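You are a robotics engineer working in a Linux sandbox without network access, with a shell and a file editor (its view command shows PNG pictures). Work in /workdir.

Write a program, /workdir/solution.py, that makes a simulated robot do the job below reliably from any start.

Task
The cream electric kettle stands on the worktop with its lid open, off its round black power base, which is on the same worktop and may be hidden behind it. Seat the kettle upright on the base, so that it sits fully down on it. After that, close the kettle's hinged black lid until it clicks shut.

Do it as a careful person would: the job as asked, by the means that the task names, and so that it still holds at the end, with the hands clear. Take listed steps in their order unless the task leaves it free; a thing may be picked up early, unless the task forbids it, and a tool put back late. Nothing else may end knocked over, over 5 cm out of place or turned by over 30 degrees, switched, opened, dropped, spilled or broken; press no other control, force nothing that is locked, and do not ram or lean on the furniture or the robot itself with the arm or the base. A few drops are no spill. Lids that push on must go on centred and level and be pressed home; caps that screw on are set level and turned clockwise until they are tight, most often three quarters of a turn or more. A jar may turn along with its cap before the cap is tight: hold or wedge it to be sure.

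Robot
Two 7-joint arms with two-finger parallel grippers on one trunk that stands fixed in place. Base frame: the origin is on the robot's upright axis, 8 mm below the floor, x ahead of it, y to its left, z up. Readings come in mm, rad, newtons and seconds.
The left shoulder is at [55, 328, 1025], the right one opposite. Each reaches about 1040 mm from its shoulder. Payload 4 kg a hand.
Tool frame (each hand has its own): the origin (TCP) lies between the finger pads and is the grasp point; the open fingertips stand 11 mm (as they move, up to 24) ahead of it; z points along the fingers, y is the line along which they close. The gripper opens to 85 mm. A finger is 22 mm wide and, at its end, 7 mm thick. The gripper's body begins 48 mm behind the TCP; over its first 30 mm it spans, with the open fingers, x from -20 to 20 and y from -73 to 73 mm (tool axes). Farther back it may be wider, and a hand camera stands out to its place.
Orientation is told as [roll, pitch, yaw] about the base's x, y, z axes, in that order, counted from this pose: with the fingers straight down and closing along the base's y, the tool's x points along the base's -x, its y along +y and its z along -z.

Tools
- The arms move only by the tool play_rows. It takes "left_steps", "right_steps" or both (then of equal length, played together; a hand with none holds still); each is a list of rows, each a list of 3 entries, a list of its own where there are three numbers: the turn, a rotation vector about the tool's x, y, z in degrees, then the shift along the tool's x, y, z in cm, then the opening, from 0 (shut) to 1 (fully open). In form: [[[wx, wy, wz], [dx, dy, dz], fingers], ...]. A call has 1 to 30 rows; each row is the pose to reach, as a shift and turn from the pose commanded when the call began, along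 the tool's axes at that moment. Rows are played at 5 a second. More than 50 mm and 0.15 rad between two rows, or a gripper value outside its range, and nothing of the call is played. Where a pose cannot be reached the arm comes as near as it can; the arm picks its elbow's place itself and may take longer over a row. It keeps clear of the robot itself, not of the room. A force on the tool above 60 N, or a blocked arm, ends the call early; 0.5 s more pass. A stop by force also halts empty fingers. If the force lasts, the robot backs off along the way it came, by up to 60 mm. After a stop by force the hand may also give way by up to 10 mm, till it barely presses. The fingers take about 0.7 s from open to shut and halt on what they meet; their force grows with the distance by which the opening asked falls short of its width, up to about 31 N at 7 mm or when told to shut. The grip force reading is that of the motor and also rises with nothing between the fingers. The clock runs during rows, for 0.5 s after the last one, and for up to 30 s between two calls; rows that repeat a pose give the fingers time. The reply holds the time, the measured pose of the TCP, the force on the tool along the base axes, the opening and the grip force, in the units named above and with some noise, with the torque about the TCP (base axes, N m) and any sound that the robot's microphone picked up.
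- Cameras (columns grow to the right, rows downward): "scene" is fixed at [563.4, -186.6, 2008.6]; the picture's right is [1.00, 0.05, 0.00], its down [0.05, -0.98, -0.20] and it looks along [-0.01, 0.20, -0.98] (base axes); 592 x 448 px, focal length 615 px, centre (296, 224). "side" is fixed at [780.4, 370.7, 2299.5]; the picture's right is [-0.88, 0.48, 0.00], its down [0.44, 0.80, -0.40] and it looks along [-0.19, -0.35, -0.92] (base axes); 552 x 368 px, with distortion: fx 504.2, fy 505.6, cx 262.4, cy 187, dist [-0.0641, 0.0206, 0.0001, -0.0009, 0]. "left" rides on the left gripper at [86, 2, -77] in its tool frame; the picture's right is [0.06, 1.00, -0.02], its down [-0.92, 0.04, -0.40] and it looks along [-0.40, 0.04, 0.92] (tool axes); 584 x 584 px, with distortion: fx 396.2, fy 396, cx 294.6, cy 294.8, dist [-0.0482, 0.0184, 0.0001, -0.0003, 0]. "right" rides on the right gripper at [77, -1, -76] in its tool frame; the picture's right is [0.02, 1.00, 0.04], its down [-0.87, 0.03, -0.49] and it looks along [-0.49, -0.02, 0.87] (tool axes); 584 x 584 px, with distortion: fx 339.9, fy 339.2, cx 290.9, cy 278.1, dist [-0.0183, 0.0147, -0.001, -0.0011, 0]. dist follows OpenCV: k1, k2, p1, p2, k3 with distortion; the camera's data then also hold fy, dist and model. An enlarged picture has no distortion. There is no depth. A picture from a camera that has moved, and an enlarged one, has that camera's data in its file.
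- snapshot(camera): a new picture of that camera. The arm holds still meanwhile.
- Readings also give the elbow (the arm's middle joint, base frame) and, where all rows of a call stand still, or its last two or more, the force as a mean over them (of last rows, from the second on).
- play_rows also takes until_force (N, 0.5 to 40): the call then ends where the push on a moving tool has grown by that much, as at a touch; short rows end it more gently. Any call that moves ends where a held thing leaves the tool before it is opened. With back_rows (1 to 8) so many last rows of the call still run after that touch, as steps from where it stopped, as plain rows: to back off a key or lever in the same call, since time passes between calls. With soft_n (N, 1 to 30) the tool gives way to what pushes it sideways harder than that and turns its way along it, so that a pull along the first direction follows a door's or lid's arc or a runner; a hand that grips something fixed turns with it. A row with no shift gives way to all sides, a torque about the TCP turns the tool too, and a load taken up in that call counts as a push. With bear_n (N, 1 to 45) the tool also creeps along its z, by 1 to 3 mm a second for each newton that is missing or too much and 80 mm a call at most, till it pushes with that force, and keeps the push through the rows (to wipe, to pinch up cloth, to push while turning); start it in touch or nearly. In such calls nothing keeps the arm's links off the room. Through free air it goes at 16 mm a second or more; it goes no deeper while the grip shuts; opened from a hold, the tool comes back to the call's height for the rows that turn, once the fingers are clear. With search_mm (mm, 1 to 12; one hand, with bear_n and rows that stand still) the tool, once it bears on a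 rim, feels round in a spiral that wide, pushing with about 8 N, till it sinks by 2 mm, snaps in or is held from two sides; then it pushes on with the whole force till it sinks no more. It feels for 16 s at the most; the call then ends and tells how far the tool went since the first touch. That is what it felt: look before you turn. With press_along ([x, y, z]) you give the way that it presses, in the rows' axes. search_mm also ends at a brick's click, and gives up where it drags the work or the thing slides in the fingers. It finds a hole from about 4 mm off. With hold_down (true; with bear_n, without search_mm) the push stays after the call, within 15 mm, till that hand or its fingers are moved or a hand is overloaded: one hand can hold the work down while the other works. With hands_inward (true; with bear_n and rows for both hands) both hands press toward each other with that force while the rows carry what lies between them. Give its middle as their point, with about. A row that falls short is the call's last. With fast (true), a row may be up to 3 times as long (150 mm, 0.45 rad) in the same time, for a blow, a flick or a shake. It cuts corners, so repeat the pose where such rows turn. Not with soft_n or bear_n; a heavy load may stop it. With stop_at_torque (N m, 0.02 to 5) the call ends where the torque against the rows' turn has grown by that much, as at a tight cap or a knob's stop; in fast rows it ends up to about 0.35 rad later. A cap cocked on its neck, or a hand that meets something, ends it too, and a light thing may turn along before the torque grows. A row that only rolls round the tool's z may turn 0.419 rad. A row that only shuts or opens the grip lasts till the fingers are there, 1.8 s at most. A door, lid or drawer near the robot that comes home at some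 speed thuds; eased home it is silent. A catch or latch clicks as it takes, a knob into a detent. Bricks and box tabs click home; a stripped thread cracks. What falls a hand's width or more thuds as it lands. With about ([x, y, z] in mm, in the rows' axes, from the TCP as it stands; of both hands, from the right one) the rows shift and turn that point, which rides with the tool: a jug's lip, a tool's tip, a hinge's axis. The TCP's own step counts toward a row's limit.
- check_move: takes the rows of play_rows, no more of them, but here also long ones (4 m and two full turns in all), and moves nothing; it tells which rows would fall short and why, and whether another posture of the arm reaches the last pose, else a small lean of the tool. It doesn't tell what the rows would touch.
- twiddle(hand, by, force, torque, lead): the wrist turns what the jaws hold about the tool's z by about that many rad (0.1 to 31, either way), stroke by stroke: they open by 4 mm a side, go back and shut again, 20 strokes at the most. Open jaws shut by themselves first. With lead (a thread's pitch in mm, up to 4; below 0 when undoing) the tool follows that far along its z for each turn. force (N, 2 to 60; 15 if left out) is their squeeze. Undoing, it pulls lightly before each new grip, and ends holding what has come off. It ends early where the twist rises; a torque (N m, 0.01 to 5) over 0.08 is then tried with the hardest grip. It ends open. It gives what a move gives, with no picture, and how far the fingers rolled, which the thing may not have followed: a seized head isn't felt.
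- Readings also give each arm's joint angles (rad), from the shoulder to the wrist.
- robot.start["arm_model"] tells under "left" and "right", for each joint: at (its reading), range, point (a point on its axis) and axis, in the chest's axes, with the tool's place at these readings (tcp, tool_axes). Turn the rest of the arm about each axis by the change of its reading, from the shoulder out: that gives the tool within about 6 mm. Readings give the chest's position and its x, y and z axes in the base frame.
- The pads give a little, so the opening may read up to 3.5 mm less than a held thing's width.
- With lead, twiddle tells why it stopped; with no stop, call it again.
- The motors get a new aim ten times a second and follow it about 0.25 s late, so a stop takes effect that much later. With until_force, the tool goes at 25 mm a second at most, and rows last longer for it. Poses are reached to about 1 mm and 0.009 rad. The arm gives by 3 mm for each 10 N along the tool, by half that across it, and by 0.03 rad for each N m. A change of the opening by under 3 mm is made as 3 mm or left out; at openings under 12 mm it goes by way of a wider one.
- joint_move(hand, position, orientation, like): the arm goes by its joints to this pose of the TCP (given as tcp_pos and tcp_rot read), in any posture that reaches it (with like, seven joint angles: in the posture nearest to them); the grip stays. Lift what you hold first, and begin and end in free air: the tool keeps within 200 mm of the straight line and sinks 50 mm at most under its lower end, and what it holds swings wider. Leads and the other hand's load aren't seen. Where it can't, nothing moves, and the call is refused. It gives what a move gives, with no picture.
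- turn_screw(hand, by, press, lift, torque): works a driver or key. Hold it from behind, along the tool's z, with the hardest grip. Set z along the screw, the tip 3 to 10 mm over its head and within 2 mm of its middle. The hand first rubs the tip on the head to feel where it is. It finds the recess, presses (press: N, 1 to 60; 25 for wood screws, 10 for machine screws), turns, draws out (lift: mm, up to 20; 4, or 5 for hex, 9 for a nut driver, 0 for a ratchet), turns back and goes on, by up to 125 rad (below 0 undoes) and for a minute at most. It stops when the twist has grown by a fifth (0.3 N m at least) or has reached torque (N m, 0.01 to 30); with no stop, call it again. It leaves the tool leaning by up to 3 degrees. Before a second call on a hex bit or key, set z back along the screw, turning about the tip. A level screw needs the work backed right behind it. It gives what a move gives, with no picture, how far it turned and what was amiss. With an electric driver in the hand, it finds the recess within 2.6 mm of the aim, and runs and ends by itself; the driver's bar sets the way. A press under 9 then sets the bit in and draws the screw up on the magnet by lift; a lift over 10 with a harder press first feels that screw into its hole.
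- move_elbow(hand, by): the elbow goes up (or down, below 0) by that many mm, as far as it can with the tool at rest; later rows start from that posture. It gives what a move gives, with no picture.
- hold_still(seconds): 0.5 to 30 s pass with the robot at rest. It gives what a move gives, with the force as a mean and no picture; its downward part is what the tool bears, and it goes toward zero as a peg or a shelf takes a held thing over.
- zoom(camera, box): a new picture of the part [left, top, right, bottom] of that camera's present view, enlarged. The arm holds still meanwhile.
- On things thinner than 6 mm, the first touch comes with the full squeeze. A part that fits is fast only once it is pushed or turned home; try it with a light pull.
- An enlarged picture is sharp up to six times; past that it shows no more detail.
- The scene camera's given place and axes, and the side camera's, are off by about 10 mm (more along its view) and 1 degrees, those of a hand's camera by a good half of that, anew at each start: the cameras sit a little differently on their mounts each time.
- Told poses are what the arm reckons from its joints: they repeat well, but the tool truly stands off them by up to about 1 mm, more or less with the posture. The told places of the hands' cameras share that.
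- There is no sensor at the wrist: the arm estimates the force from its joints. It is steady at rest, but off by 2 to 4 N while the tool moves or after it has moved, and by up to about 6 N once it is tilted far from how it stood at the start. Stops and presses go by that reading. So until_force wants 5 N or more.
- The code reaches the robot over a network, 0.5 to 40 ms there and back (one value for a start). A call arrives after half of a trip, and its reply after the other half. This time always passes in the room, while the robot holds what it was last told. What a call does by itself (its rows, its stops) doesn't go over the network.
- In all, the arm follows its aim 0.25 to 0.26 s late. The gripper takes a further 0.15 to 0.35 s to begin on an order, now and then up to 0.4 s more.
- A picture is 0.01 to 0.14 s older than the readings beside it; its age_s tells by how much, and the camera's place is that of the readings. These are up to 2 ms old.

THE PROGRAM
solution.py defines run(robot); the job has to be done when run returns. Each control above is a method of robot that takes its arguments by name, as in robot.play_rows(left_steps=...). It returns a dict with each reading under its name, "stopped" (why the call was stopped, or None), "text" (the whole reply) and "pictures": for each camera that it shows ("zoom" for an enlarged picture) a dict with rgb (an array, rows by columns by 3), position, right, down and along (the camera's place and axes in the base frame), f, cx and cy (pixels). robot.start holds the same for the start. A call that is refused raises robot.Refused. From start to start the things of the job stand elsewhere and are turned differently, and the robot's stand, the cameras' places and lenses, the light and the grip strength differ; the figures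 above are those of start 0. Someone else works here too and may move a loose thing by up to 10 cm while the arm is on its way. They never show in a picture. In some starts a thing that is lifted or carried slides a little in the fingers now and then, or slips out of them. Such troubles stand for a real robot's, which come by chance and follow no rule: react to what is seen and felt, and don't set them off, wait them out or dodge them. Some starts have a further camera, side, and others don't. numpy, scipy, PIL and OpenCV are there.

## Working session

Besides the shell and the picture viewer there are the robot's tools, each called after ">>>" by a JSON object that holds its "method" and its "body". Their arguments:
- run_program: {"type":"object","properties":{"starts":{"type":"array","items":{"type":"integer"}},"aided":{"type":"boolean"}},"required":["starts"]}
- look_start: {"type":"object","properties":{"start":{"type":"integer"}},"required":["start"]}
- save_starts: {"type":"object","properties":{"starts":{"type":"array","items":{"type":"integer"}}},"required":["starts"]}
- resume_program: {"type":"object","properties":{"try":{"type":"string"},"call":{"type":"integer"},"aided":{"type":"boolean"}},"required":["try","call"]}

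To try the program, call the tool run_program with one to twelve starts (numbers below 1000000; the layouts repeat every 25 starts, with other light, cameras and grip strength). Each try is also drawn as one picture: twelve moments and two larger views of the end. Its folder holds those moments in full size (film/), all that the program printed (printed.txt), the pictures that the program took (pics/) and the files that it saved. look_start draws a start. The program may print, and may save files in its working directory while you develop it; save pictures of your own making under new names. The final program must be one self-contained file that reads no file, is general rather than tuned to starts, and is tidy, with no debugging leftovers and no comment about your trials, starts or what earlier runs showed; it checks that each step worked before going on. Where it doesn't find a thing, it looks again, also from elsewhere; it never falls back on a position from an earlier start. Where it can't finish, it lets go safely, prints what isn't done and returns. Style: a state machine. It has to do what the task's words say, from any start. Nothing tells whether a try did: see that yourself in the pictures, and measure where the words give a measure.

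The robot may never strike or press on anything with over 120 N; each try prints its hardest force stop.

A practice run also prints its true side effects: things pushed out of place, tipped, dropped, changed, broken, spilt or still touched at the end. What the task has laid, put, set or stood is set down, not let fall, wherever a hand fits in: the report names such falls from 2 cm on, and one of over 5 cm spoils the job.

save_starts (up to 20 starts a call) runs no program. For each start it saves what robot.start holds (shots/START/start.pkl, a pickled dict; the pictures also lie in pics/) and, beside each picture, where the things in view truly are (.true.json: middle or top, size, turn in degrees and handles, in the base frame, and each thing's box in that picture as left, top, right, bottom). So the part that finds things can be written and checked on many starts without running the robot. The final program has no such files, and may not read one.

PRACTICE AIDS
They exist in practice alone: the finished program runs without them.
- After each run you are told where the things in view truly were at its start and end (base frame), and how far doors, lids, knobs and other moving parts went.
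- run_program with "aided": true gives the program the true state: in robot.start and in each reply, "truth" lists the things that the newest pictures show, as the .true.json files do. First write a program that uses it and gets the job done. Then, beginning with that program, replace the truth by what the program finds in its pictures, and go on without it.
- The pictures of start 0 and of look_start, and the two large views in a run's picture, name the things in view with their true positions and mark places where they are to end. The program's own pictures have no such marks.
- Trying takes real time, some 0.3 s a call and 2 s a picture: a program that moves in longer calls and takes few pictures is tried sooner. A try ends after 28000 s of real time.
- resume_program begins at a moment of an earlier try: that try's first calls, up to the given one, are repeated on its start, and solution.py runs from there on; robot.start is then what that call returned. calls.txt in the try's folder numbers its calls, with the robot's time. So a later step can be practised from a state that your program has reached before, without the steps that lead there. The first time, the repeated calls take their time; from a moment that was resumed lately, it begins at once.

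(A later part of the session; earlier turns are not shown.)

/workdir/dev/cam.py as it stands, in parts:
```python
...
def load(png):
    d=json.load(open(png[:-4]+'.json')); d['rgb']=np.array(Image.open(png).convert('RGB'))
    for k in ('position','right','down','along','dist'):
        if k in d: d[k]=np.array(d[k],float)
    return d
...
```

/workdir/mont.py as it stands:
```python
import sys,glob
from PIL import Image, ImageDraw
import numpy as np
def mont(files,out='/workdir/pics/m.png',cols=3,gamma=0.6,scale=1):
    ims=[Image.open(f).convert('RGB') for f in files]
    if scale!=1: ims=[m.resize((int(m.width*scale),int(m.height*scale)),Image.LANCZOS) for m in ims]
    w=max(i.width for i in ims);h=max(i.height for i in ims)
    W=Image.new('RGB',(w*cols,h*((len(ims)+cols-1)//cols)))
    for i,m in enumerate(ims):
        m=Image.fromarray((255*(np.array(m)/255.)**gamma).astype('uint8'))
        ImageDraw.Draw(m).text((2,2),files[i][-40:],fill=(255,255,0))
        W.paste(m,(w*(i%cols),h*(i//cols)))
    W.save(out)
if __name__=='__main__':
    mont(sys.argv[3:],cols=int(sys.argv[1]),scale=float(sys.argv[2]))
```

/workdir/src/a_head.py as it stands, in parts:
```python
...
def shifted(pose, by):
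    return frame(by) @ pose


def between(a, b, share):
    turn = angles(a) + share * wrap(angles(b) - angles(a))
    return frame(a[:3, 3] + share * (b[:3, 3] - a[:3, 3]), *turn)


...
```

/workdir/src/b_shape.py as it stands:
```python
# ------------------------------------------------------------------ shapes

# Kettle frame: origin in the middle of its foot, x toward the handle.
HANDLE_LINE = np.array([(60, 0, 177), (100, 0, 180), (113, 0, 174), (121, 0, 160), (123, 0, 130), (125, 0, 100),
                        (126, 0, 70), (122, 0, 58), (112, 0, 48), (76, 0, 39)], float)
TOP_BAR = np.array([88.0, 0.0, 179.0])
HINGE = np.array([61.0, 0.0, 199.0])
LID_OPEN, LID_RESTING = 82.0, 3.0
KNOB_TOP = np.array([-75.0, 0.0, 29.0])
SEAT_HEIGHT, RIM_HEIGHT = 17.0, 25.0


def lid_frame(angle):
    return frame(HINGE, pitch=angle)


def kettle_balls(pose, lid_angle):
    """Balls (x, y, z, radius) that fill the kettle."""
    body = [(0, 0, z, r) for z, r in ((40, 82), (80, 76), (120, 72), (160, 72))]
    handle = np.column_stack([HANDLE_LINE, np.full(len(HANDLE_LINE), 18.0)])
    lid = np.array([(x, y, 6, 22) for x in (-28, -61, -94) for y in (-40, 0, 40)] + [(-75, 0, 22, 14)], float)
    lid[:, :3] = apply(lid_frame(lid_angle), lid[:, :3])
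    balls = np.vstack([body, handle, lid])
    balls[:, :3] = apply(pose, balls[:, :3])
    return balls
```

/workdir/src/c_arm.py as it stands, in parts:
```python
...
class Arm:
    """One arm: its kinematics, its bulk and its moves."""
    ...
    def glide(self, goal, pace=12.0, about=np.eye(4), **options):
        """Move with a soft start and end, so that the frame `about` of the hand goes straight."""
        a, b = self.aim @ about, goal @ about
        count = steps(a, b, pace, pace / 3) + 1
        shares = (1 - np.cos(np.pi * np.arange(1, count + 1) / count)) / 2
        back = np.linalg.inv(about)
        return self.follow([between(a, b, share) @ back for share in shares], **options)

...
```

```bash
cd /workdir && ls runs/006_start3 runs/006_start10 && cat runs/006_start3/printed.txt | cut -c1-330 && python3 - <<'E'
import pickle
d=pickle.load(open('runs/006_start3/look00_survey.pkl','rb'))
for x in d:
    print(x['cam'],{k:(v.shape if hasattr(v,'shape') and v.size>10 else v) for k,v in x['pic'].items()})
print(d[0]['rep']); print(d[0]['truth'])
E
```

```text
runs/006_start10:
calls.txt
film
film.png
look00_survey.pkl
look01_survey.pkl
look02_survey.pkl
look03_survey.pkl
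look04_standoff.pkl
look05_near.pkl
look06_shut.pkl
look07_lift.pkl
look08_hover.pkl
look09_down.pkl
look10_released.pkl
look11_push.pkl
look12_push.pkl
look13_push.pkl
look14_push.pkl
look15_push.pkl
look16_tipped.pkl
look17_touch.pkl
look18_pressed.pkl
look19_end.pkl
pics
printed.txt
solution.py

runs/006_start3:
calls.txt
film
film.png
look00_survey.pkl
look01_survey.pkl
look02_survey.pkl
look03_standoff.pkl
look04_near.pkl
look05_shut.pkl
look06_lift.pkl
look07_hover.pkl
look08_down.pkl
look09_released.pkl
look10_standoff.pkl
look11_near.pkl
look12_shut.pkl
look13_lift.pkl
look14_hover.pkl
look15_down.pkl
look16_released.pkl
look17_push.pkl
look18_push.pkl
look19_push.pkl
look20_push.pkl
look21_push.pkl
look22_tipped.pkl
look23_touch.pkl
look24_pressed.pkl
look25_end.pkl
pics
printed.txt
solution.py
unfold left t 3.7 p [459.9, 605.2, 1321.7] aim [ 460.   604.9 1321.7] F [0.8, -0.3, 1.1] w 85.1 0.1 None q [-1.517, -0.321, -0.915, 1.691, 0.391, 0.616, -2.239] {}
unfold left t 7.2 p [545.4, 499.8, 1468.3] aim [ 545.3  499.9 1468.5] F [-0.4, 2.0, 2.4] w 85.1 0.1 None q [-1.023, -0.279, -0.405, 1.819, 1.138, -0.36, -1.838] {}
unfold left t 10.9 p [429.6, 270.1, 1289.6] aim [ 430.  270. 1290.] F [-0.9, 3.0, 2.6] w 85.1 0.1 None q [-0.688, -0.26, 0.026, 1.943, 1.916, -1.415, -1.508] {}
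unfold right t 14.6 p [450.3, -608.4, 1326.3] aim [ 450.  -608.2 1326.1] F [1.5, -1.8, -2.6] w 85.1 0.1 None q [-1.529, -0.339, -0.899, 1.686, 0.372, 0.634, -2.21] {}
unfold right t 18.1 p [540.0, -503.9, 1473.7] aim [ 539.5 -504.7 1473.9] F [0.6, -0.5, -1.7] w 85.1 0.0 None q [-1.028, -0.29, -0.398, 1.819, 1.119, -0.353, -1.815] {}
unfold right t 21.8 p [430.2, -269.7, 1290.1] aim [ 430. -270. 1290.] F [4.1, 1.8, -1.1] w 85.1 0.0 None q [-0.703, -0.262, 0.012, 1.944, 1.911, -1.414, -1.506] {}
  TRUE survey [672.0, -66.0, 998.0] -5.0 0 [900.0, 1096.0] axis [640.6 -63.3 900. ] base [ 978. -108.  900.] lid 82.0
travel 2 left t 27.1 p [660.5, 206.9, 1190.0] aim [ 660.6  206.7 1190. ] F [-1.5, 2.7, 1.2] w 85.1 0.1 None q [-0.166, 0.304, 0.023, 1.524, 2.032, -0.983, -2.829] {}
  TRUE survey [672.0, -66.0, 998.0] -5.0 0 [900.0, 1096.0] axis [640.6 -63.3 900. ] base [ 978. -108.  900.] lid 82.0
travel 5 left t 50.9 p [410.6, -3.2, 1260.1] aim [ 410.6   -3.3 1260. ] F [-1.0, 2.5, 0.9] w 85.1 0.0 None q [0.958, -0.206, -0.026, 1.847, -2.471, -0.604, -2.717] {}
  TRUE survey [672.0, -66.0, 998.0] -5.0 0 [900.0, 1096.0] axis [640.6 -63.3 900. ] base [ 978. -108.  900.] lid 82.0
travel 2 left t 68.4 p [429.5, 270.4, 1290.7] aim [ 430.  270. 1290.] F [-1.7, 1.2, 2.2] w 85.1 0.0 None q [-0.682, -0.258, 0.03, 1.939, 1.918, -1.415, -1.508] {}
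NO ROUTE right [ 410.61986701 -133.2545941  1270.        ] [ 28.19914781  30.         -70.        ] None
NO ROUTE right [ 480.        -353.2545941 1120.       ] [25.1589456  14.24709898 70.        ] None
travel 1 right t 69.1 p [430.2, -269.8, 1290.1] aim [ 430. -270. 1290.] F [0.5, 2.5, -2.1] w 85.1 0.0 None q [-0.702, -0.262, 0.012, 1.944, 1.913, -1.414, -1.506] {}
PLAN left [-75.   0. -90.] [640.61986701 -63.2545941  900.        ] [105.   0.   0.]
travel 3 left t 77.2 p [715.0, 31.9, 1079.3] aim [ 714.5   32.1 1079. ] F [-2.5, 0.9, 2.6] w 50.4 0.1 None q [-0.028, 0.969, -0.03, 1.227, 1.494, -1.426, -2.503] {}
  TRUE standoff [612.0, -4.0, 998.0] -4.0 0 [900.0, 1096.0] axis [580.6  -1.8 900. ] base [ 978. -108.  900.] lid 81.9
  TRUE near [612.0, -4.0, 998.0] -4.0 0 [900.0, 1096.0] axis [580.6  -1.8 900. ] base [ 978. -108.  900.] lid 81.9
in left t 81.5 p [671.9, -3.8, 1079.0] aim [ 671.9   -3.3 1079. ] F [-2.8, 0.1, 1.7] w 50.4 0.1 None q [0.028, 0.883, -0.044, 1.436, 1.426, -1.372, -2.377] {}
shut left t 83.2 p [671.4, -3.5, 1078.9] aim [ 671.9   -3.3 1079. ] F [-3.4, -0.1, 2.8] w 27.2 28.0 None q [0.026, 0.883, -0.044, 1.438, 1.428, -1.372, -2.386] {}
  TRUE shut [612.0, -4.0, 998.0] -4.0 0 [900.0, 1096.0] axis [580.6  -1.8 900. ] base [ 978. -108.  900.] lid 81.8
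lift left t 84.5 p [672.1, -3.4, 1091.7] aim [ 671.9   -3.3 1093. ] F [-3.1, 0.3, -5.7] w 26.4 27.7 None q [0.028, 0.859, -0.042, 1.431, 1.433, -1.365, -2.396] {}
  TRUE lift [620.0, -3.0, 1006.0] -4.0 4 [899.0, 1113.0] axis [ 5.886e+02 -8.000e-01  8.990e+02] base [ 978. -108.  900.] lid 81.8
carry left t 91.1 p [612.1, 23.6, 1092.4] aim [ 612.3   23.6 1093. ] F [0.2, 1.4, -6.1] w 26.4 27.6 None q [1.215, 0.85, 0.342, 1.501, -1.714, -1.349, -0.733] {}
  TRUE hover [627.0, -26.0, 1007.0] 104.0 5 [899.0, 1115.0] axis [634.6 -56.6 899. ] base [ 978. -108.  900.] lid 81.7
down left t 92.7 p [612.9, 24.3, 1079.4] aim [ 612.3   23.6 1078. ] F [-0.3, 2.2, 3.0] w 26.4 27.9 None q [1.211, 0.869, 0.339, 1.508, -1.714, -1.344, -0.782] {}
  TRUE down [631.0, -31.0, 998.0] 104.0 0 [900.0, 1096.0] axis [638.6 -61.6 900. ] base [ 978. -108.  900.] lid 81.8
open left t 94.8 p [612.9, 24.2, 1079.4] aim [ 612.3   23.6 1078. ] F [0.3, 0.6, 2.3] w 50.0 0.1 None q [1.211, 0.869, 0.339, 1.508, -1.714, -1.344, -0.784] {}
out left t 97.5 p [525.7, -26.3, 1078.0] aim [ 525.7  -26.4 1078. ] F [0.2, 1.2, 2.3] w 50.0 0.1 None q [1.363, 0.878, 0.286, 1.482, -1.815, -1.513, -0.745] {}
  TRUE released [631.0, -31.0, 998.0] 104.0 0 [900.0, 1096.0] axis [638.6 -61.6 900. ] base [ 978. -108.  900.] lid 81.8
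travel 5 left t 117.5 p [430.3, 270.4, 1289.6] aim [ 430.  270. 1290.] F [-0.1, 1.7, 1.4] w 50.0 0.1 None q [-0.681, -0.258, 0.03, 1.941, 1.918, -1.412, -1.513] {}
PLAN right [-9.50000000e+01  1.27222187e-14 -9.00000000e+01] [ 978. -108.  917.] [105.   0.   0.]
travel 4 right t 134.8 p [513.7, 7.5, 1079.1] aim [ 513.6    7.4 1079. ] F [0.9, 0.6, -1.1] w 50.4 0.0 None q [1.108, 0.572, 0.019, 2.257, -0.962, -1.379, 1.82] {}
  TRUE standoff [631.0, -31.0, 998.0] 104.0 0 [900.0, 1096.0] axis [638.6 -61.6 900. ] base [ 978. -108.  900.] lid 81.8
  TRUE near [631.0, -31.0, 998.0] 104.0 0 [900.0, 1096.0] axis [638.6 -61.6 900. ] base [ 978. -108.  900.] lid 81.8
in right t 138.9 p [612.3, 22.7, 1078.6] aim [ 612.4   23.  1079. ] F [-0.7, 1.7, -1.0] w 50.4 0.0 None q [0.956, 0.644, 0.096, 2.042, -0.789, -1.196, 1.848] {}
shut right t 140.7 p [612.2, 22.8, 1079.0] aim [ 612.4   23.  1079. ] F [-1.3, 1.9, -0.4] w 25.3 27.2 None q [0.955, 0.644, 0.094, 2.042, -0.789, -1.196, 1.843] {}
  TRUE shut [631.0, -31.0, 998.0] 104.0 0 [900.0, 1096.0] axis [638.6 -61.6 900. ] base [ 978. -108.  900.] lid 81.8
lift right t 142.8 p [612.4, 23.3, 1117.6] aim [ 612.4   23.  1118. ] F [2.4, -0.4, -10.6] w 25.3 27.8 None q [0.967, 0.553, 0.106, 2.016, -0.826, -1.114, 1.944] {}
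  TRUE lift [631.0, -31.0, 1038.0] 104.0 0 [939.0, 1136.0] axis [638.6 -61.6 939. ] base [ 978. -108.  900.] lid 81.8
carry right t 149.4 p [951.5, -23.0, 1097.0] aim [ 950.3  -23.9 1118. ] F [-0.5, 1.1, -8.1] w 25.3 27.3 None q [0.473, 1.021, 0.157, 1.023, -0.492, -0.469, 1.885] {}
  TRUE hover [969.0, -78.0, 1017.0] 106.0 2 [915.0, 1119.0] axis [ 977.7 -108.3  915. ] base [ 978. -108.  900.] lid 81.8
down right t 151.4 p [950.3, -23.6, 1095.4] aim [ 950.3  -23.9 1095. ] F [0.0, 2.2, -7.0] w 25.3 27.8 None q [0.471, 1.028, 0.152, 1.037, -0.468, -0.511, 1.859] {}
  TRUE down [969.0, -77.0, 1015.0] 105.0 1 [916.0, 1115.0] axis [ 977.2 -107.4  916. ] base [ 978. -108.  900.] lid 81.8
open right t 153.1 p [950.6, -23.9, 1095.2] aim [ 950.3  -23.9 1095. ] F [2.3, -1.4, -2.7] w 50.7 0.0 None q [0.466, 1.026, 0.147, 1.037, -0.456, -0.501, 1.85] {}
out right t 155.8 p [851.9, -41.2, 1095.0] aim [ 851.8  -41.2 1095. ] F [2.6, 1.1, -1.0] w 50.7 0.1 None q [0.52, 0.829, 0.126, 1.492, -0.38, -0.757, 1.758] {}
  TRUE released [970.0, -76.0, 1014.0] 105.0 0 [916.0, 1112.0] axis [ 978.2 -106.4  916. ] base [ 978. -108.  900.] lid 81.9
PUSH 30.35696532469865 right 75 10
travel 4 right t 165.1 p [926.8, 28.8, 1163.8] aim [ 927.1   28.8 1163.6] F [-0.2, 1.7, -2.8] w 0.0 22.0 None q [0.557, 1.005, -0.04, 0.672, -1.695, -0.583, 1.646] {}
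push right t 168.4 p [946.2, -43.5, 1164.0] aim [ 946.4  -42.9 1163.6] F [0.6, 2.4, -3.5] w 0.0 21.8 None q [0.457, 0.935, 0.005, 0.819, -1.593, -0.443, 1.51] {}
  TRUE push [970.0, -76.0, 1014.0] 105.0 0 [916.0, 1112.0] axis [ 978.2 -106.4  916. ] base [ 978. -108.  900.] lid 2.9
push right t 169.8 p [949.6, -55.9, 1163.5] aim [ 949.9  -56.  1163.6] F [2.3, 1.8, -2.4] w 0.0 21.7 None q [0.44, 0.929, 0.012, 0.834, -1.578, -0.422, 1.491] {}
  TRUE push [970.0, -76.0, 1014.0] 105.0 0 [916.0, 1112.0] axis [ 978.2 -106.4  916. ] base [ 978. -108.  900.] lid 2.9
push right t 171.1 p [953.2, -69.0, 1164.0] aim [ 953.4  -69.  1163.6] F [2.0, -0.9, -3.2] w 0.0 21.3 None q [0.421, 0.922, 0.017, 0.848, -1.562, -0.398, 1.473] {}
  TRUE push [970.0, -76.0, 1014.0] 105.0 0 [916.0, 1112.0] axis [ 978.2 -106.4  916. ] base [ 978. -108.  900.] lid 2.9
push right t 172.6 p [957.3, -82.7, 1163.8] aim [ 956.8  -82.  1163.6] F [1.6, -0.1, -3.4] w 0.0 21.8 None q [0.401, 0.916, 0.024, 0.859, -1.546, -0.375, 1.457] {}
  TRUE push [970.0, -76.0, 1014.0] 105.0 0 [916.0, 1112.0] axis [ 978.2 -106.4  916. ] base [ 978. -108.  900.] lid 2.9
push right t 174.1 p [961.5, -101.6, 1163.7] aim [ 962.1 -101.6 1163.6] F [3.0, 3.5, -5.2] w 0.0 21.8 None q [0.377, 0.906, 0.035, 0.88, -1.517, -0.342, 1.422] {}
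  TRUE push [970.0, -76.0, 1014.0] 105.0 0 [916.0, 1112.0] axis [ 978.2 -106.4  916. ] base [ 978. -108.  900.] lid 2.9
  TRUE tipped [970.0, -76.0, 1014.0] 105.0 0 [916.0, 1112.0] axis [ 978.2 -106.4  916. ] base [ 978. -108.  900.] lid 2.9
PRESS 39.5 0 0
solution.py:482: UserWarning: Gimbal lock detected. Setting third angle to zero since it is not possible to uniquely determine all angles.
  assert travel(A,a)
travel 1 right t 178.5 p [973.6, -118.7, 1193.2] aim [ 973.4 -118.4 1193.9] F [0.5, 1.0, -2.1] w 0.0 22.0 None q [0.34, 0.929, 0.012, 0.911, -0.929, -0.424, 0.871] {}
touch right t 182.5 p [972.8, -118.5, 1156.5] aim [ 972.8 -118.5 1156.5] F [3.8, 2.7, -0.5] w 0.0 22.2 stopped in row 16 (right hand): the force on the tool changed by as much as was asked; the commanded pose now lies on the row's line, as far along as the tool got q [0.33, 0.963, -0.016, 0.967, -0.782, -0.496, 0.731] {}
  TRUE touch [970.0, -76.0, 1014.0] 105.0 0 [916.0, 1112.0] axis [ 978.2 -106.4  916. ] base [ 978. -108.  900.] lid 2.5
press right t 183.6 p [972.8, -118.6, 1156.3] aim [ 972.8 -118.5 1155. ] F [3.8, 2.6, 0.3] w 0.0 21.6 None q [0.33, 0.963, -0.016, 0.967, -0.778, -0.497, 0.728] {}
press right t 184.7 p [972.8, -118.6, 1156.2] aim [ 972.8 -118.5 1153.5] F [4.0, 2.7, 0.9] w 0.0 22.4 None q [0.33, 0.965, -0.016, 0.967, -0.775, -0.501, 0.724] {}
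press right t 185.8 p [972.9, -118.7, 1155.8] aim [ 972.8 -118.5 1152. ] F [4.5, 2.7, 2.2] w 0.0 21.8 None q [0.328, 0.965, -0.017, 0.969, -0.768, -0.504, 0.719] {}
press right t 186.9 p [972.9, -118.8, 1155.6] aim [ 972.8 -118.5 1150.5] F [4.5, 2.9, 2.8] w 0.0 17.9 None q [0.328, 0.967, -0.019, 0.969, -0.764, -0.506, 0.716] {}
press right t 188.0 p [972.9, -118.8, 1155.5] aim [ 972.8 -118.5 1149. ] F [1.9, 2.4, 3.4] w 0.0 17.9 None q [0.328, 0.967, -0.017, 0.969, -0.764, -0.506, 0.716] {}
press right t 189.1 p [972.9, -119.0, 1155.3] aim [ 972.8 -118.5 1147.5] F [2.3, 2.5, 4.6] w 0.0 18.2 None q [0.328, 0.969, -0.019, 0.97, -0.759, -0.51, 0.709] {}
press right t 190.2 p [973.1, -119.9, 1153.2] aim [ 972.8 -118.5 1146. ] F [4.3, 2.3, 5.4] w 0.0 17.8 None q [0.328, 0.97, -0.019, 0.972, -0.754, -0.513, 0.705] {'heard': 'click'}
t: 190.2
left_tcp_pos: [430.2, 270.3, 1289.6]
left_tcp_rot: [0.014, 1.22, 2.421]
left_wrist_force: [-1.4, 1.9, 1.1]
left_mean force: [-1.35, 1.89, 1.12]
left_wrist_torque: [-0.12, -0.14, -0.36]
left_grip_width: 50.0
left_grip_force: 0.2
left_joint angles: [-0.679, -0.258, 0.03, 1.941, 1.918, -1.412, -1.513]
left_elbow: [-26.8, 267.0, 1431.9]
right_tcp_pos: [973.1, -119.9, 1153.2]
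right_tcp_rot: [-2.925, 1.559, 0.211]
right_wrist_force: [4.3, 2.3, 5.4]
right_mean force: [3.59, 1.93, 5.17]
right_wrist_torque: [-0.28, -0.45, -0.27]
right_grip_width: 0.0
right_grip_force: 17.8
right_joint angles: [0.328, 0.97, -0.019, 0.972, -0.754, -0.513, 0.705]
right_elbow: [390.0, -224.0, 1263.0]
right joints allow a turn about the tool's z of: [5.76, -6.283]
chest position: [-0.1, 0.2, 1024.8]
chest axes: [[1.0, 0.0, 0.0002], [0.0, 1.0, 0.0], [-0.0002, 0.0, 1.0]]
heard: click
  TRUE pressed [970.0, -76.0, 1014.0] 105.0 0 [916.0, 1112.0] axis [ 978.2 -106.4  916. ] base [ 978. -108.  900.] lid 0.1
solution.py:488: UserWarning: Gimbal lock detected. Setting third angle to zero since it is not possible to uniquely determine all angles.
  A.glide(a); travel(A,post(A)); S.look(tag='end')
travel 6 right t 215.2 p [430.0, -269.8, 1290.2] aim [ 430. -270. 1290.] F [2.5, 1.7, -1.0] w 0.0 21.4 None q [-0.686, -0.26, 0.024, 1.941, 1.916, -1.412, -1.508] {}
  TRUE end [970.0, -76.0, 1014.0] 105.0 0 [916.0, 1112.0] axis [ 978.2 -106.4  916. ] base [ 978. -108.  900.] lid -0.0
scene {'position': array([ 343.3, -129.4, 2013.9]), 'right': array([ 0.2176, -0.976 ,  0.    ]), 'down': array([-0.9047, -0.2017, -0.3753]), 'along': array([ 0.3663,  0.0817, -0.9269]), 'f': 581.3, 'cx': 296.0, 'cy': 224.0, 'age_s': 0.041, 'rgb': (448, 592, 3)}
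right {'position': array([ 395.5, -300.4, 1389.1]), 'right': array([ 0.6245, -0.7808, -0.0194]), 'down': array([-0.5517, -0.4235, -0.7186]), 'along': array([ 0.5529,  0.4595, -0.6951]), 'f': 344.2, 'cx': 280.9, 'cy': 303.8, 'fy': 344.8, 'dist': array([-0.0679,  0.0415,  0.0013, -0.001 ,  0.    ]), 'model': 'radial', 'age_s': 0.045, 'rgb': (584, 584, 3)}
left {'position': array([ 398.8,  302.6, 1391.1]), 'right': array([-0.6856, -0.7268,  0.0427]), 'down': array([-0.5098,  0.4374, -0.7408]), 'along': array([ 0.5197, -0.5296, -0.6704]), 'f': 361.5, 'cx': 294.9, 'cy': 299.1, 'fy': 362.3, 'dist': array([-0.0492,  0.0006,  0.0001, -0.0006,  0.    ]), 'model': 'radial', 'age_s': 0.042, 'rgb': (584, 584, 3)}
side {'position': array([ 828.6,  268.9, 2011.9]), 'right': array([-0.9184,  0.3956,  0.    ]), 'down': array([ 0.3529,  0.8193, -0.4518]), 'along': array([-0.1788, -0.415 , -0.8921]), 'f': 484.6, 'cx': 266.5, 'cy': 187.2, 'fy': 483.7, 'dist': array([-0.0158,  0.0225, -0.0007,  0.0003,  0.    ]), 'model': 'radial', 'age_s': 0.079, 'rgb': (368, 552, 3)}
{'stopped': None, 'text': 'taken', 'taken': ''}
[{'name': 'kettle', 'centre': [672.0, -66.0, 998.0], 'size': [219.0, 156.0, 196.0], 'yaw': -5.0, 'tilt': 0, 'foot_top_z': [900.0, 1096.0], 'handles': [[765.0, -74.0, 1014.0]]}, {'name': 'kettle base', 'top': [978.0, -108.0, 917.0], 'size': [20.0, 20.0], 'yaw': 71.0}, {'name': 'kettle lid', 'centre': [693.0, -67.0, 1157.0], 'handles': [[714.0, -69.0, 1176.0]], 'moves': 'turns', 'axis': [0.09, 1.0, 0.0], 'pivot': [702.0, -68.0, 1099.0], 'now': 82.0, 'shut_open': [0.0, 82.0]}, {'name': 'towel warmer door', 'centre': [658.0, -477.0, 1099.0], 'handles': [[585.0, -644.0, 1100.0]], 'moves': 'turns', 'axis': [0.0, 0.0, -1.0], 'pivot': [667.0, -268.0, 1070.0], 'now': 0.0, 'shut_open': [0.0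, 110.0]}, {'name': 'sponge', 'centre': [622.0, 172.0, 917.0], 'corners': [[670.0, 197.0, 904.0], [581.0, 206.0, 904.0], [574.0, 147.0, 904.0], [663.0, 137.0, 930.0]], 'top_z': 932.0}, {'name': 'dish cloth', 'centre': [814.0, -495.0, 1241.0], 'corners': [[957.0, -381.0, 1243.0], [696.0, -344.0, 1242.0], [664.0, -603.0, 1242.0], [924.0, -639.0, 1241.0]], 'top_z': 1243.0, 'own_corners': [[696.0, -344.0, 1242.0], [664.0, -603.0, 1242.0], [924.0, -639.0, 1241.0], [957.0, -381.0, 1243.0]], 'lies_open': 1.0}]
```

```bash
cd /workdir && ls runs/006_start3/pics | grep png | head -40; python3 mont.py 3 0.9 $(ls runs/006_start3/pics/*.png | head -12 | tail -9)
```

```text
000_left.png
000_right.png
000_scene.png
000_side.png
010_scene.png
011_zoom.png
012_right.png
013_left.png
014_side.png
015_zoom.png
019_left.png
027_left.png
038_scene.png
039_zoom.png
040_right.png
041_left.png
042_side.png
043_zoom.png
045_left.png
049_side.png
050_zoom.png
052_scene.png
053_zoom.png
054_right.png
055_left.png
056_side.png
057_zoom.png
060_scene.png
061_zoom.png
062_right.png
063_left.png
064_side.png
065_zoom.png
067_side.png
068_zoom.png
072_scene.png
073_zoom.png
074_right.png
075_left.png
076_side.png
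```

```bash
cd /workdir && P=runs/006_start3/pics; python3 mont.py 3 1 $P/011_zoom.png $P/012_right.png $P/013_left.png $P/015_zoom.png $P/019_left.png $P/027_left.png; grep -n "play_rows" runs/006_start3/calls.txt | sed -n 1,60p | cut -c1-200
```

```text
25:25 71.3 s play_rows
35:35 79.1 s play_rows
37:37 81.5 s play_rows
38:38 83.2 s play_rows
41:41 84.5 s play_rows
48:48 91.1 s play_rows
55:55 92.7 s play_rows
58:58 94.8 s play_rows
59:59 97.5 s play_rows
71:71 119.3 s play_rows
82:82 136.6 s play_rows
84:84 138.9 s play_rows
85:85 140.7 s play_rows
88:88 142.8 s play_rows
95:95 149.4 s play_rows
102:102 151.4 s play_rows
105:105 153.1 s play_rows
106:106 155.8 s play_rows
113:113 157.8 s play_rows
118:118 168.4 s play_rows
121:121 169.8 s play_rows
124:124 171.1 s play_rows
127:127 172.6 s play_rows
130:130 174.1 s play_rows
133:133 175.4 s play_rows
141:141 182.5 s play_rows
144:144 183.6 s play_rows
145:145 184.7 s play_rows
146:146 185.8 s play_rows
147:147 186.9 s play_rows
148:148 188.0 s play_rows
149:149 189.1 s play_rows
150:150 190.2 s play_rows
157:157 191.8 s play_rows
```

View /workdir/pics/m.png

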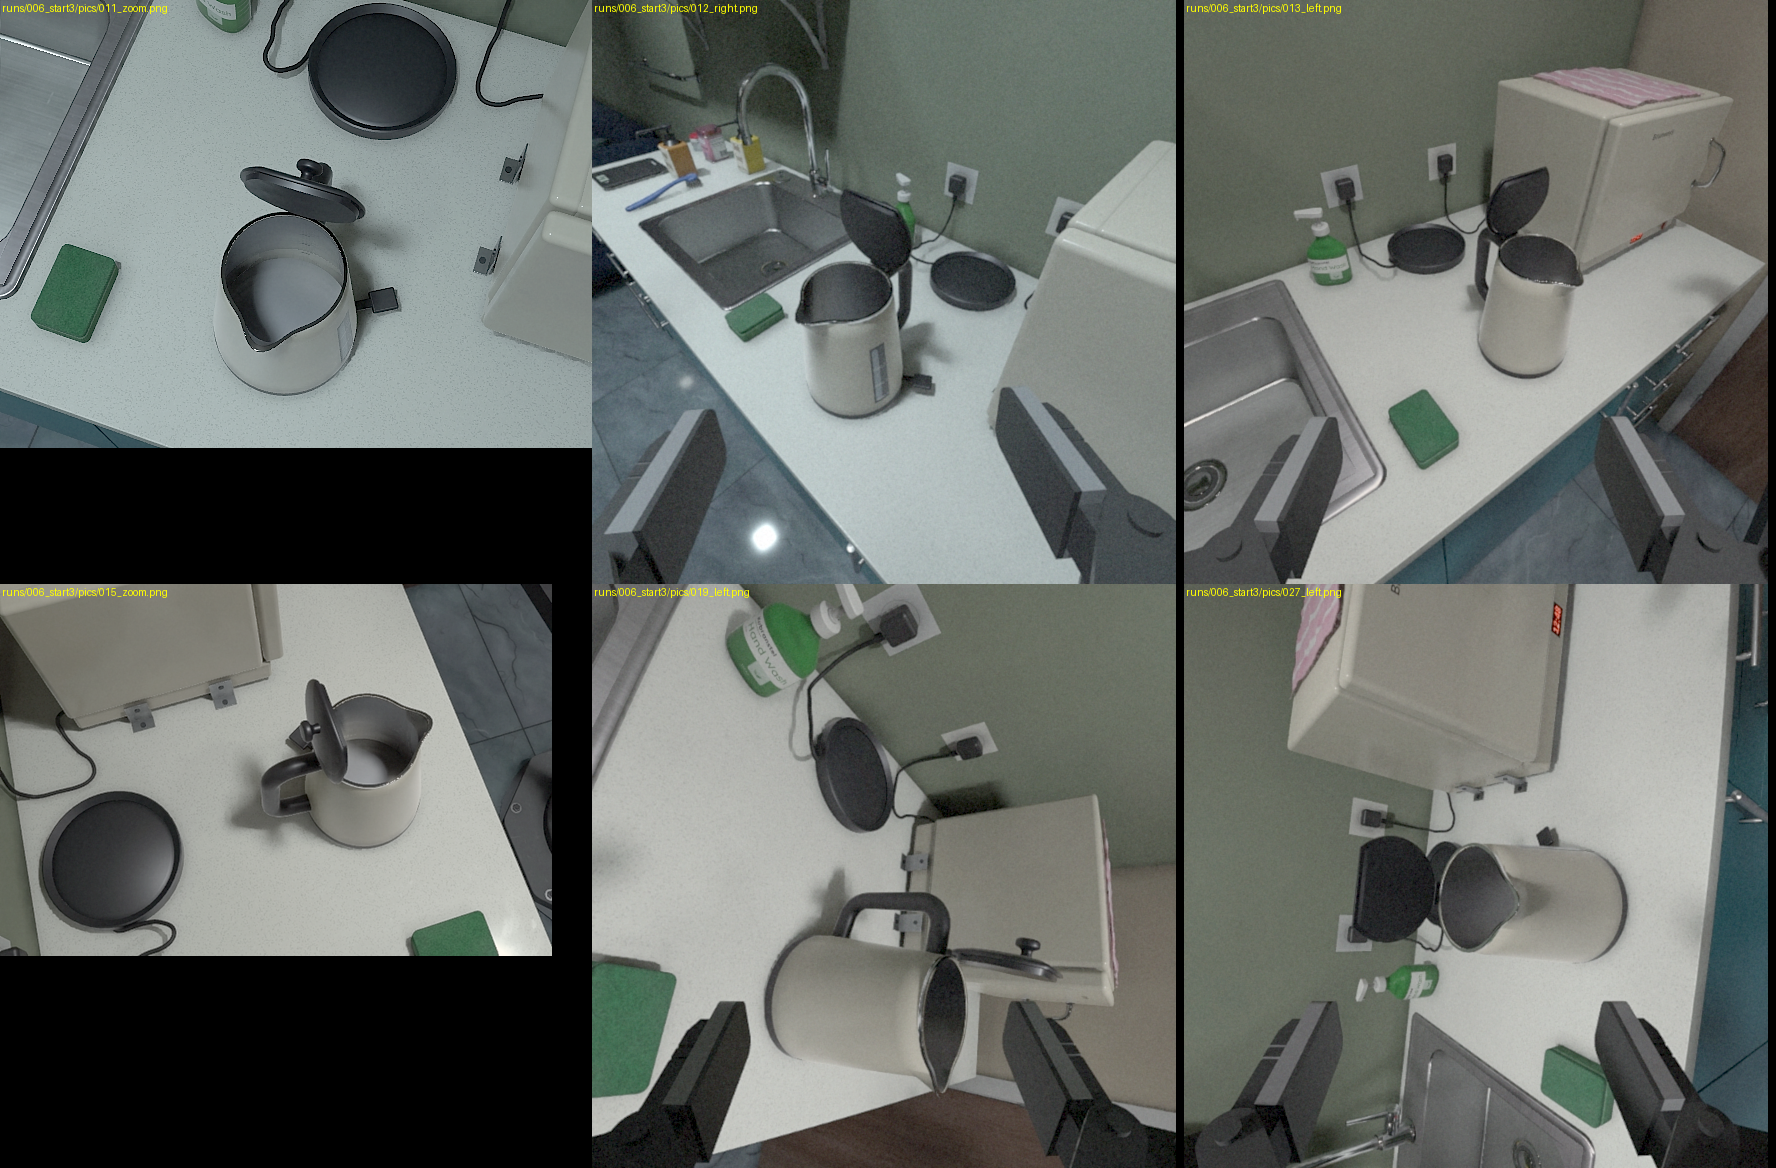

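```bash
cd /workdir && python3 - <<'E'
import pickle
d=pickle.load(open('shots/3/start.pkl','rb'))
open('dev/model3.py','w').write('MODEL3=%r\n'%(d['arm_model'],))
print(d['arm_model']['right'])
E
cat > dev/e4.py <<'E'
def run(robot):
    if 'arm_model' not in robot.start: robot.start['arm_model']=MODEL3; print('no model')
    A=Arm(robot,'right'); A.opening=0
    a=A.aim.copy(); b=shifted(a,(338,-47,15))
    for u in (0.3,0.5,0.6,0.7,0.75,0.8,0.85,0.9,0.95,1):
        A.glide(between(a,b,u),10)
        L=A.reply
        print(u,L['t'],L['right_tcp_pos'],A.aim[:3,3].round(1),L['right_wrist_force'],L['right_wrist_torque'],L['right_joint angles'],L['right_elbow'],L['stopped'])
        L=robot.hold_still(seconds=2)
        print('   ',L['t'],L['right_tcp_pos'],L['right_wrist_force'],L['right_joint angles'])
    print(A.reply['text'])
    for c in ('scene','side','left'): robot.snapshot(camera=c)
E
cat src/a_head.py src/b_shape.py src/c_arm.py dev/model3.py dev/e4.py > solution.py
```

```text
{'at': [-1.90956, -0.37455, -1.33884, 1.56818, -0.36669, 1.65632, -2.58675], 'range': [[-3.05433, 3.05433], [-2.19911, 2.19911], [-3.05433, 3.05433], [0.03491, 2.53073], [-3.05433, 3.05433], [-2.04204, 2.04204], [-3.05433, 3.05433]], 'point': [[60.0, -330.0, -128.4], [54.9, -328.2, 0.0], [74.5, -253.5, 195.8], [103.4, -175.9, 389.3], [283.3, -280.3, 405.1], [373.1, -335.6, 414.3], [373.5, -335.4, 246.8]], 'axis': [[0.0, 0.0, 1.0], [0.9431, -0.3324, 0.0], [-0.1216, -0.3451, -0.9307], [0.5178, 0.7779, -0.3561], [-0.8471, 0.5243, -0.0866], [0.5262, 0.8504, 0.0011], [-0.0016, -0.0003, 1.0]], 'slides': [False, False, False, False, False, False, False], 'tcp': [373.7, -335.4, 104.8], 'tool_axes': [[-1.0, -0.0007, -0.0016], [-0.0007, 1.0, 0.0003], [0.0016, 0.0003, -1.0]]}
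```

>>> {"method": "resume_program", "body": {"try": "006_start3", "call": 88, "aided": true}}

```text
start 3: the program ran to its end; ended at 186 s after 23 calls; force stops 0; side effects: kettle is still touched; picture: runs/007_start3/film.png
truly, at the start (base frame, mm): kettle middle [672.0, -66.0, 998.0], turned -5.0 degrees; kettle base top [978.0, -108.0, 917.0], turned 71.0 degrees; kettle lid middle [693.0, -67.0, 1157.0], turned to 82.0 degrees (shut 0.0, open 82.0); towel warmer door middle [658.0, -477.0, 1099.0], turned to 0.0 degrees (shut 0.0, open 110.0); sponge middle [622.0, 172.0, 917.0]; kettle switch middle [687.0, -164.0, 922.0], turned to -0.0 degrees (shut 0.0, open 14.0); towel warmer switch middle [642.0, -625.0, 934.0], turned to -7.0 degrees (shut -7.0, open 7.0)
truly, at the end (base frame, mm): kettle middle [969.0, -78.0, 1016.0], turned 103.0 degrees; kettle lid middle [967.0, -53.0, 1174.0], turned to 81.8 degrees (shut 0.0, open 82.0); kettle base plug middle [1104.0, 8.0, 1050.0], turned -96.0 degrees; soap dispenser pump middle [1029.0, 112.0, 1057.0], slid to -0.0 (shut 0.0, open 13.0); kettle base cord middle [1013.0, 11.0, 941.0]; kettle switch middle [1055.0, -35.0, 937.0], turned to 0.0 degrees (shut 0.0, open 14.0); soap dispenser middle [1024.0, 104.0, 968.0], turned -121.0 degrees; kettle base middle [978.0, -108.0, 912.0], turned -19.0 degrees; towel warmer plug middle [1077.0, -240.0, 1050.0], turned -96.0 degrees; towel warmer cord middle [1019.0, -259.0, 929.0]; sponge middle [622.0, 172.0, 917.0]
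truly, parts that move: kettle lid turns from 0 (shut) to 82 (open) degrees: 82 at the start, 81.7 to 82 on the way, 81.8 at the end; towel warmer door turns from 0 (shut) to 110 (open) degrees: 0 at the start, 0 to 0 on the way, 0 at the end; kettle switch turns from 0 (shut) to 14 (open) degrees: -0 at the start, -0 to -0 on the way, 0 at the end; towel warmer switch turns from -7 (shut) to 7 (open) degrees: -7 at the start, -7 to -7 on the way, -7 at the end; soap dispenser pump slides from 0 (shut) to 13 (open) mm: -0 at the start, -0 to -0 on the way, -0 at the end; tap spout turns from 0 (shut) to 60 (open) degrees: 0 at the start, 0 to 0 on the way, 0 at the end
9, 0.182, 1.353, -0.55, -0.627, 1.89]
0.8 167.2 [882.9, -13.3, 1130.6] [ 882.9  -14.5 1129.7] [-0.6, 1.7, -12.0] [0.28, -0.46, -0.08] [0.576, 0.857, 0.19, 1.288, -0.548, -0.585, 1.892] [330.0, -161.0, 1299.9] None
    169.7 [882.8, -13.4, 1130.7] [-0.6, 1.7, -12.0] [0.576, 0.855, 0.19, 1.288, -0.548, -0.585, 1.892]
0.85 170.8 [900.2, -16.0, 1132.2] [ 899.8  -16.8 1130.4] [-0.8, 0.3, -12.4] [0.3, -0.5, 0.11] [0.559, 0.885, 0.197, 1.22, -0.548, -0.545, 1.895] [339.9, -162.0, 1289.8] None
    173.3 [899.8, -16.1, 1131.0] [0.7, -0.1, -12.3] [0.559, 0.885, 0.197, 1.223, -0.546, -0.546, 1.894]
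0.9 174.6 [917.6, -17.8, 1124.8] [ 916.7  -19.2 1131.2] [2.0, -1.6, -9.8] [0.18, -0.17, 0.42] [0.541, 0.923, 0.206, 1.152, -0.552, -0.503, 1.897] [351.1, -160.9, 1276.9] None
    177.1 [919.5, -16.7, 1101.9] [2.1, -0.4, -9.4] [0.541, 0.949, 0.206, 1.152, -0.55, -0.506, 1.897]
0.95 178.7 [936.7, -18.6, 1100.1] [ 936.7  -18.6 1100.1] [0.8, 0.5, -10.1] [0.22, -0.45, 0.11] [0.515, 0.983, 0.19, 1.073, -0.572, -0.461, 1.941] [367.8, -161.9, 1257.1] stopped in row 3 (right hand): the arm was blocked; the commanded pose is now the measured one
    181.2 [936.7, -18.7, 1100.2] [0.8, 0.5, -10.6] [0.515, 0.983, 0.19, 1.075, -0.572, -0.461, 1.941]
1 183.3 [952.9, -22.6, 1095.8] [ 952.9  -22.6 1095.8] [0.3, 2.1, -6.5] [0.09, -0.31, -0.03] [0.503, 1.028, 0.211, 1.005, -0.565, -0.44, 1.923] [379.1, -161.1, 1241.3] stopped in row 5 (right hand): the arm was blocked; the commanded pose is now the measured one
    185.8 [952.6, -22.7, 1095.7] [0.3, 2.2, -7.0] [0.503, 1.026, 0.209, 1.007, -0.567, -0.438, 1.923]
t: 183.3
left_tcp_pos: [430.4, 270.1, 1289.5]
left_tcp_rot: [0.014, 1.22, 2.421]
left_wrist_force: [-0.7, 2.6, 1.1]
left_wrist_torque: [-0.17, -0.17, -0.54]
left_grip_width: 50.0
left_grip_force: 0.1
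left_joint angles: [-0.679, -0.258, 0.03, 1.941, 1.918, -1.412, -1.513]
left_elbow: [-27.0, 267.0, 1432.0]
right_tcp_pos: [952.9, -22.6, 1095.8]
right_tcp_rot: [1.541, -0.024, -1.417]
right_wrist_force: [0.3, 2.1, -6.5]
right_wrist_torque: [0.09, -0.31, -0.03]
right_grip_width: 25.3
right_grip_force: 27.3
right_joint angles: [0.503, 1.028, 0.211, 1.005, -0.565, -0.44, 1.923]
right_elbow: [379.1, -161.1, 1241.3]
right joints allow a turn about the tool's z of: [6.283, -4.887]
chest position: [0.1, 0.2, 1024.8]
chest axes: [[1.0, 0.0, -0.0002], [0.0, 1.0, 0.0], [0.0002, 0.0, 1.0]]
stops so far: 2
stopped in row 5 (right hand): the arm was blocked; the commanded pose is now the measured one
```

```bash
cd /workdir && head -22 runs/007_start3/printed.txt | cut -c1-250; python3 - <<'E'
import pickle
for s in range(14):
    d=pickle.load(open(f'/workdir/shots/{s}/start.pkl','rb'))
    import json,glob
    T={}
    for f in glob.glob(f'/workdir/shots/{s}/pics/*.true.json'):
        j=json.load(open(f)); j=j if isinstance(j,list) else j.get('things',j)
        for x in j: T.setdefault(x['name'],{}).update(x)
    print(s,T['kettle']['centre'],T['kettle']['yaw'],T['kettle base'].get('top'),T.get('soap dispenser',{}).get('centre'),T.get('towel warmer door',{}).get('pivot'),T.get('sponge',{}).get('centre'),list(d['pictures']))
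E
```

```text
0.3 145.8 [713.9, 9.1, 1122.0] [ 713.9    9.  1122.2] [1.4, 2.7, -11.9] [0.28, -0.37, -0.15] [0.803, 0.637, 0.161, 1.805, -0.665, -0.925, 1.901] [238.0, -153.0, 1362.0] None
    148.3 [713.8, 9.2, 1122.2] [1.4, 2.6, -12.0] [0.803, 0.637, 0.161, 1.805, -0.665, -0.925, 1.901]
0.5 151.2 [781.4, -0.2, 1124.9] [ 7.8150e+02 -4.0000e-01  1.1252e+03] [-0.5, 2.4, -10.0] [0.2, -0.17, -0.21] [0.689, 0.71, 0.154, 1.627, -0.595, -0.806, 1.901] [276.1, -158.8, 1343.1] None
    153.7 [781.5, -0.1, 1125.7] [-0.4, 2.4, -9.8] [0.689, 0.71, 0.154, 1.625, -0.595, -0.805, 1.901]
0.6 155.2 [815.7, -5.0, 1127.5] [ 815.3   -5.1 1126.7] [0.7, 1.6, -10.6] [0.28, -0.19, -0.13] [0.648, 0.754, 0.164, 1.522, -0.569, -0.735, 1.894] [294.0, -160.1, 1330.9] None
    157.7 [815.3, -4.5, 1127.1] [0.8, 1.9, -10.3] [0.649, 0.754, 0.164, 1.524, -0.571, -0.735, 1.894]
0.7 159.2 [849.1, -8.7, 1128.9] [ 849.1   -9.8 1128.2] [2.1, 1.8, -11.3] [0.28, -0.36, 0.05] [0.611, 0.803, 0.176, 1.412, -0.553, -0.665, 1.89] [312.0, -160.1, 1316.0] None
    161.7 [849.2, -8.5, 1128.6] [1.7, 1.2, -11.7] [0.611, 0.803, 0.176, 1.41, -0.553, -0.663, 1.892]
0.75 162.8 [866.0, -11.2, 1129.9] [ 866.   -12.1 1129. ] [1.1, 0.5, -8.6] [0.21, 0.01, 0.06] [0.593, 0.829, 0.183, 1.353, -0.548, -0.627, 1.89] [320.9, -161.0, 1307.9] None
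    165.3 [865.7, -10.7, 1129.5] [1.1, 0.7, -8.6] [0.593, 0.829, 0.182, 1.353, -0.55, -0.627, 1.89]
0.8 167.2 [882.9, -13.3, 1130.6] [ 882.9  -14.5 1129.7] [-0.6, 1.7, -12.0] [0.28, -0.46, -0.08] [0.576, 0.857, 0.19, 1.288, -0.548, -0.585, 1.892] [330.0, -161.0, 1299.9] None
    169.7 [882.8, -13.4, 1130.7] [-0.6, 1.7, -12.0] [0.576, 0.855, 0.19, 1.288, -0.548, -0.585, 1.892]
0.85 170.8 [900.2, -16.0, 1132.2] [ 899.8  -16.8 1130.4] [-0.8, 0.3, -12.4] [0.3, -0.5, 0.11] [0.559, 0.885, 0.197, 1.22, -0.548, -0.545, 1.895] [339.9, -162.0, 1289.8] None
    173.3 [899.8, -16.1, 1131.0] [0.7, -0.1, -12.3] [0.559, 0.885, 0.197, 1.223, -0.546, -0.546, 1.894]
0.9 174.6 [917.6, -17.8, 1124.8] [ 916.7  -19.2 1131.2] [2.0, -1.6, -9.8] [0.18, -0.17, 0.42] [0.541, 0.923, 0.206, 1.152, -0.552, -0.503, 1.897] [351.1, -160.9, 1276.9] None
    177.1 [919.5, -16.7, 1101.9] [2.1, -0.4, -9.4] [0.541, 0.949, 0.206, 1.152, -0.55, -0.506, 1.897]
0.95 178.7 [936.7, -18.6, 1100.1] [ 936.7  -18.6 1100.1] [0.8, 0.5, -10.1] [0.22, -0.45, 0.11] [0.515, 0.983, 0.19, 1.073, -0.572, -0.461, 1.941] [367.8, -161.9, 1257.1] stopped in row 3 (right hand): the arm was blocked; the commanded pose is now th
    181.2 [936.7, -18.7, 1100.2] [0.8, 0.5, -10.6] [0.515, 0.983, 0.19, 1.075, -0.572, -0.461, 1.941]
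1 183.3 [952.9, -22.6, 1095.8] [ 952.9  -22.6 1095.8] [0.3, 2.1, -6.5] [0.09, -0.31, -0.03] [0.503, 1.028, 0.211, 1.005, -0.565, -0.44, 1.923] [379.1, -161.1, 1241.3] stopped in row 5 (right hand): the arm was blocked; the commanded pose is now the m
    185.8 [952.6, -22.7, 1095.7] [0.3, 2.2, -7.0] [0.503, 1.026, 0.209, 1.007, -0.567, -0.438, 1.923]
t: 183.3
left_tcp_pos: [430.4, 270.1, 1289.5]
0 [597.0, -11.0, 1016.0] 153.0 [841.0, -25.0, 935.0] None [648.0, -219.0, 1088.0] [597.0, 221.0, 934.0] ['scene', 'right', 'left', 'side']
1 [575.0, -102.0, 1016.0] -10.0 [828.0, -154.0, 935.0] None [620.0, -331.0, 1088.0] [577.0, 108.0, 934.0] ['scene', 'right', 'left', 'side']
2 [649.0, 4.0, 1012.0] 9.0 [943.0, 23.0, 930.0] None [673.0, -204.0, 1084.0] [517.0, 217.0, 930.0] ['scene', 'right', 'left', 'side']
3 [672.0, -66.0, 998.0] -5.0 [978.0, -108.0, 917.0] None [667.0, -268.0, 1070.0] [622.0, 172.0, 917.0] ['scene', 'right', 'left', 'side']
4 [581.0, 1.0, 1001.0] -165.0 [846.0, -22.0, 919.0] None [662.0, -225.0, 1073.0] [541.0, 171.0, 919.0] ['scene', 'right', 'left', 'side']
5 [606.0, 24.0, 1003.0] 152.0 [870.0, 13.0, 922.0] None [682.0, -186.0, 1076.0] [564.0, 234.0, 922.0] ['scene', 'right', 'left', 'side']
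6 [593.0, 49.0, 1010.0] -155.0 [869.0, 56.0, 929.0] None [698.0, -157.0, 1082.0] [605.0, 230.0, 928.0] ['scene', 'right', 'left', 'side']
7 [644.0, -56.0, 1016.0] 175.0 [865.0, -79.0, 935.0] None [667.0, -268.0, 1088.0] [576.0, 145.0, 935.0] ['scene', 'right', 'left', 'side']
8 [579.0, -15.0, 1005.0] 166.0 [850.0, -46.0, 924.0] None [649.0, -233.0, 1077.0] [599.0, 182.0, 923.0] ['scene', 'right', 'left', 'side']
9 [678.0, -47.0, 1018.0] -10.0 [911.0, -56.0, 936.0] None [697.0, -254.0, 1090.0] [561.0, 149.0, 936.0] ['scene', 'right', 'left', 'side']
10 [618.0, -2.0, 1004.0] 176.0 [871.0, -14.0, 923.0] None [682.0, -212.0, 1076.0] [645.0, 214.0, 922.0] ['scene', 'right', 'left', 'side']
11 [574.0, 3.0, 1011.0] -151.0 [853.0, -27.0, 929.0] None [660.0, -222.0, 1083.0] [566.0, 188.0, 929.0] ['scene', 'right', 'left', 'side']
12 [625.0, 57.0, 1000.0] 165.0 [914.0, 51.0, 919.0] None [685.0, -163.0, 1073.0] [548.0, 289.0, 919.0] ['scene', 'right', 'left', 'side']
13 [651.0, 84.0, 1017.0] 1.0 [891.0, 67.0, 936.0] None [670.0, -153.0, 1090.0] [523.0, 265.0, 936.0] ['scene', 'right', 'left', 'side']
```

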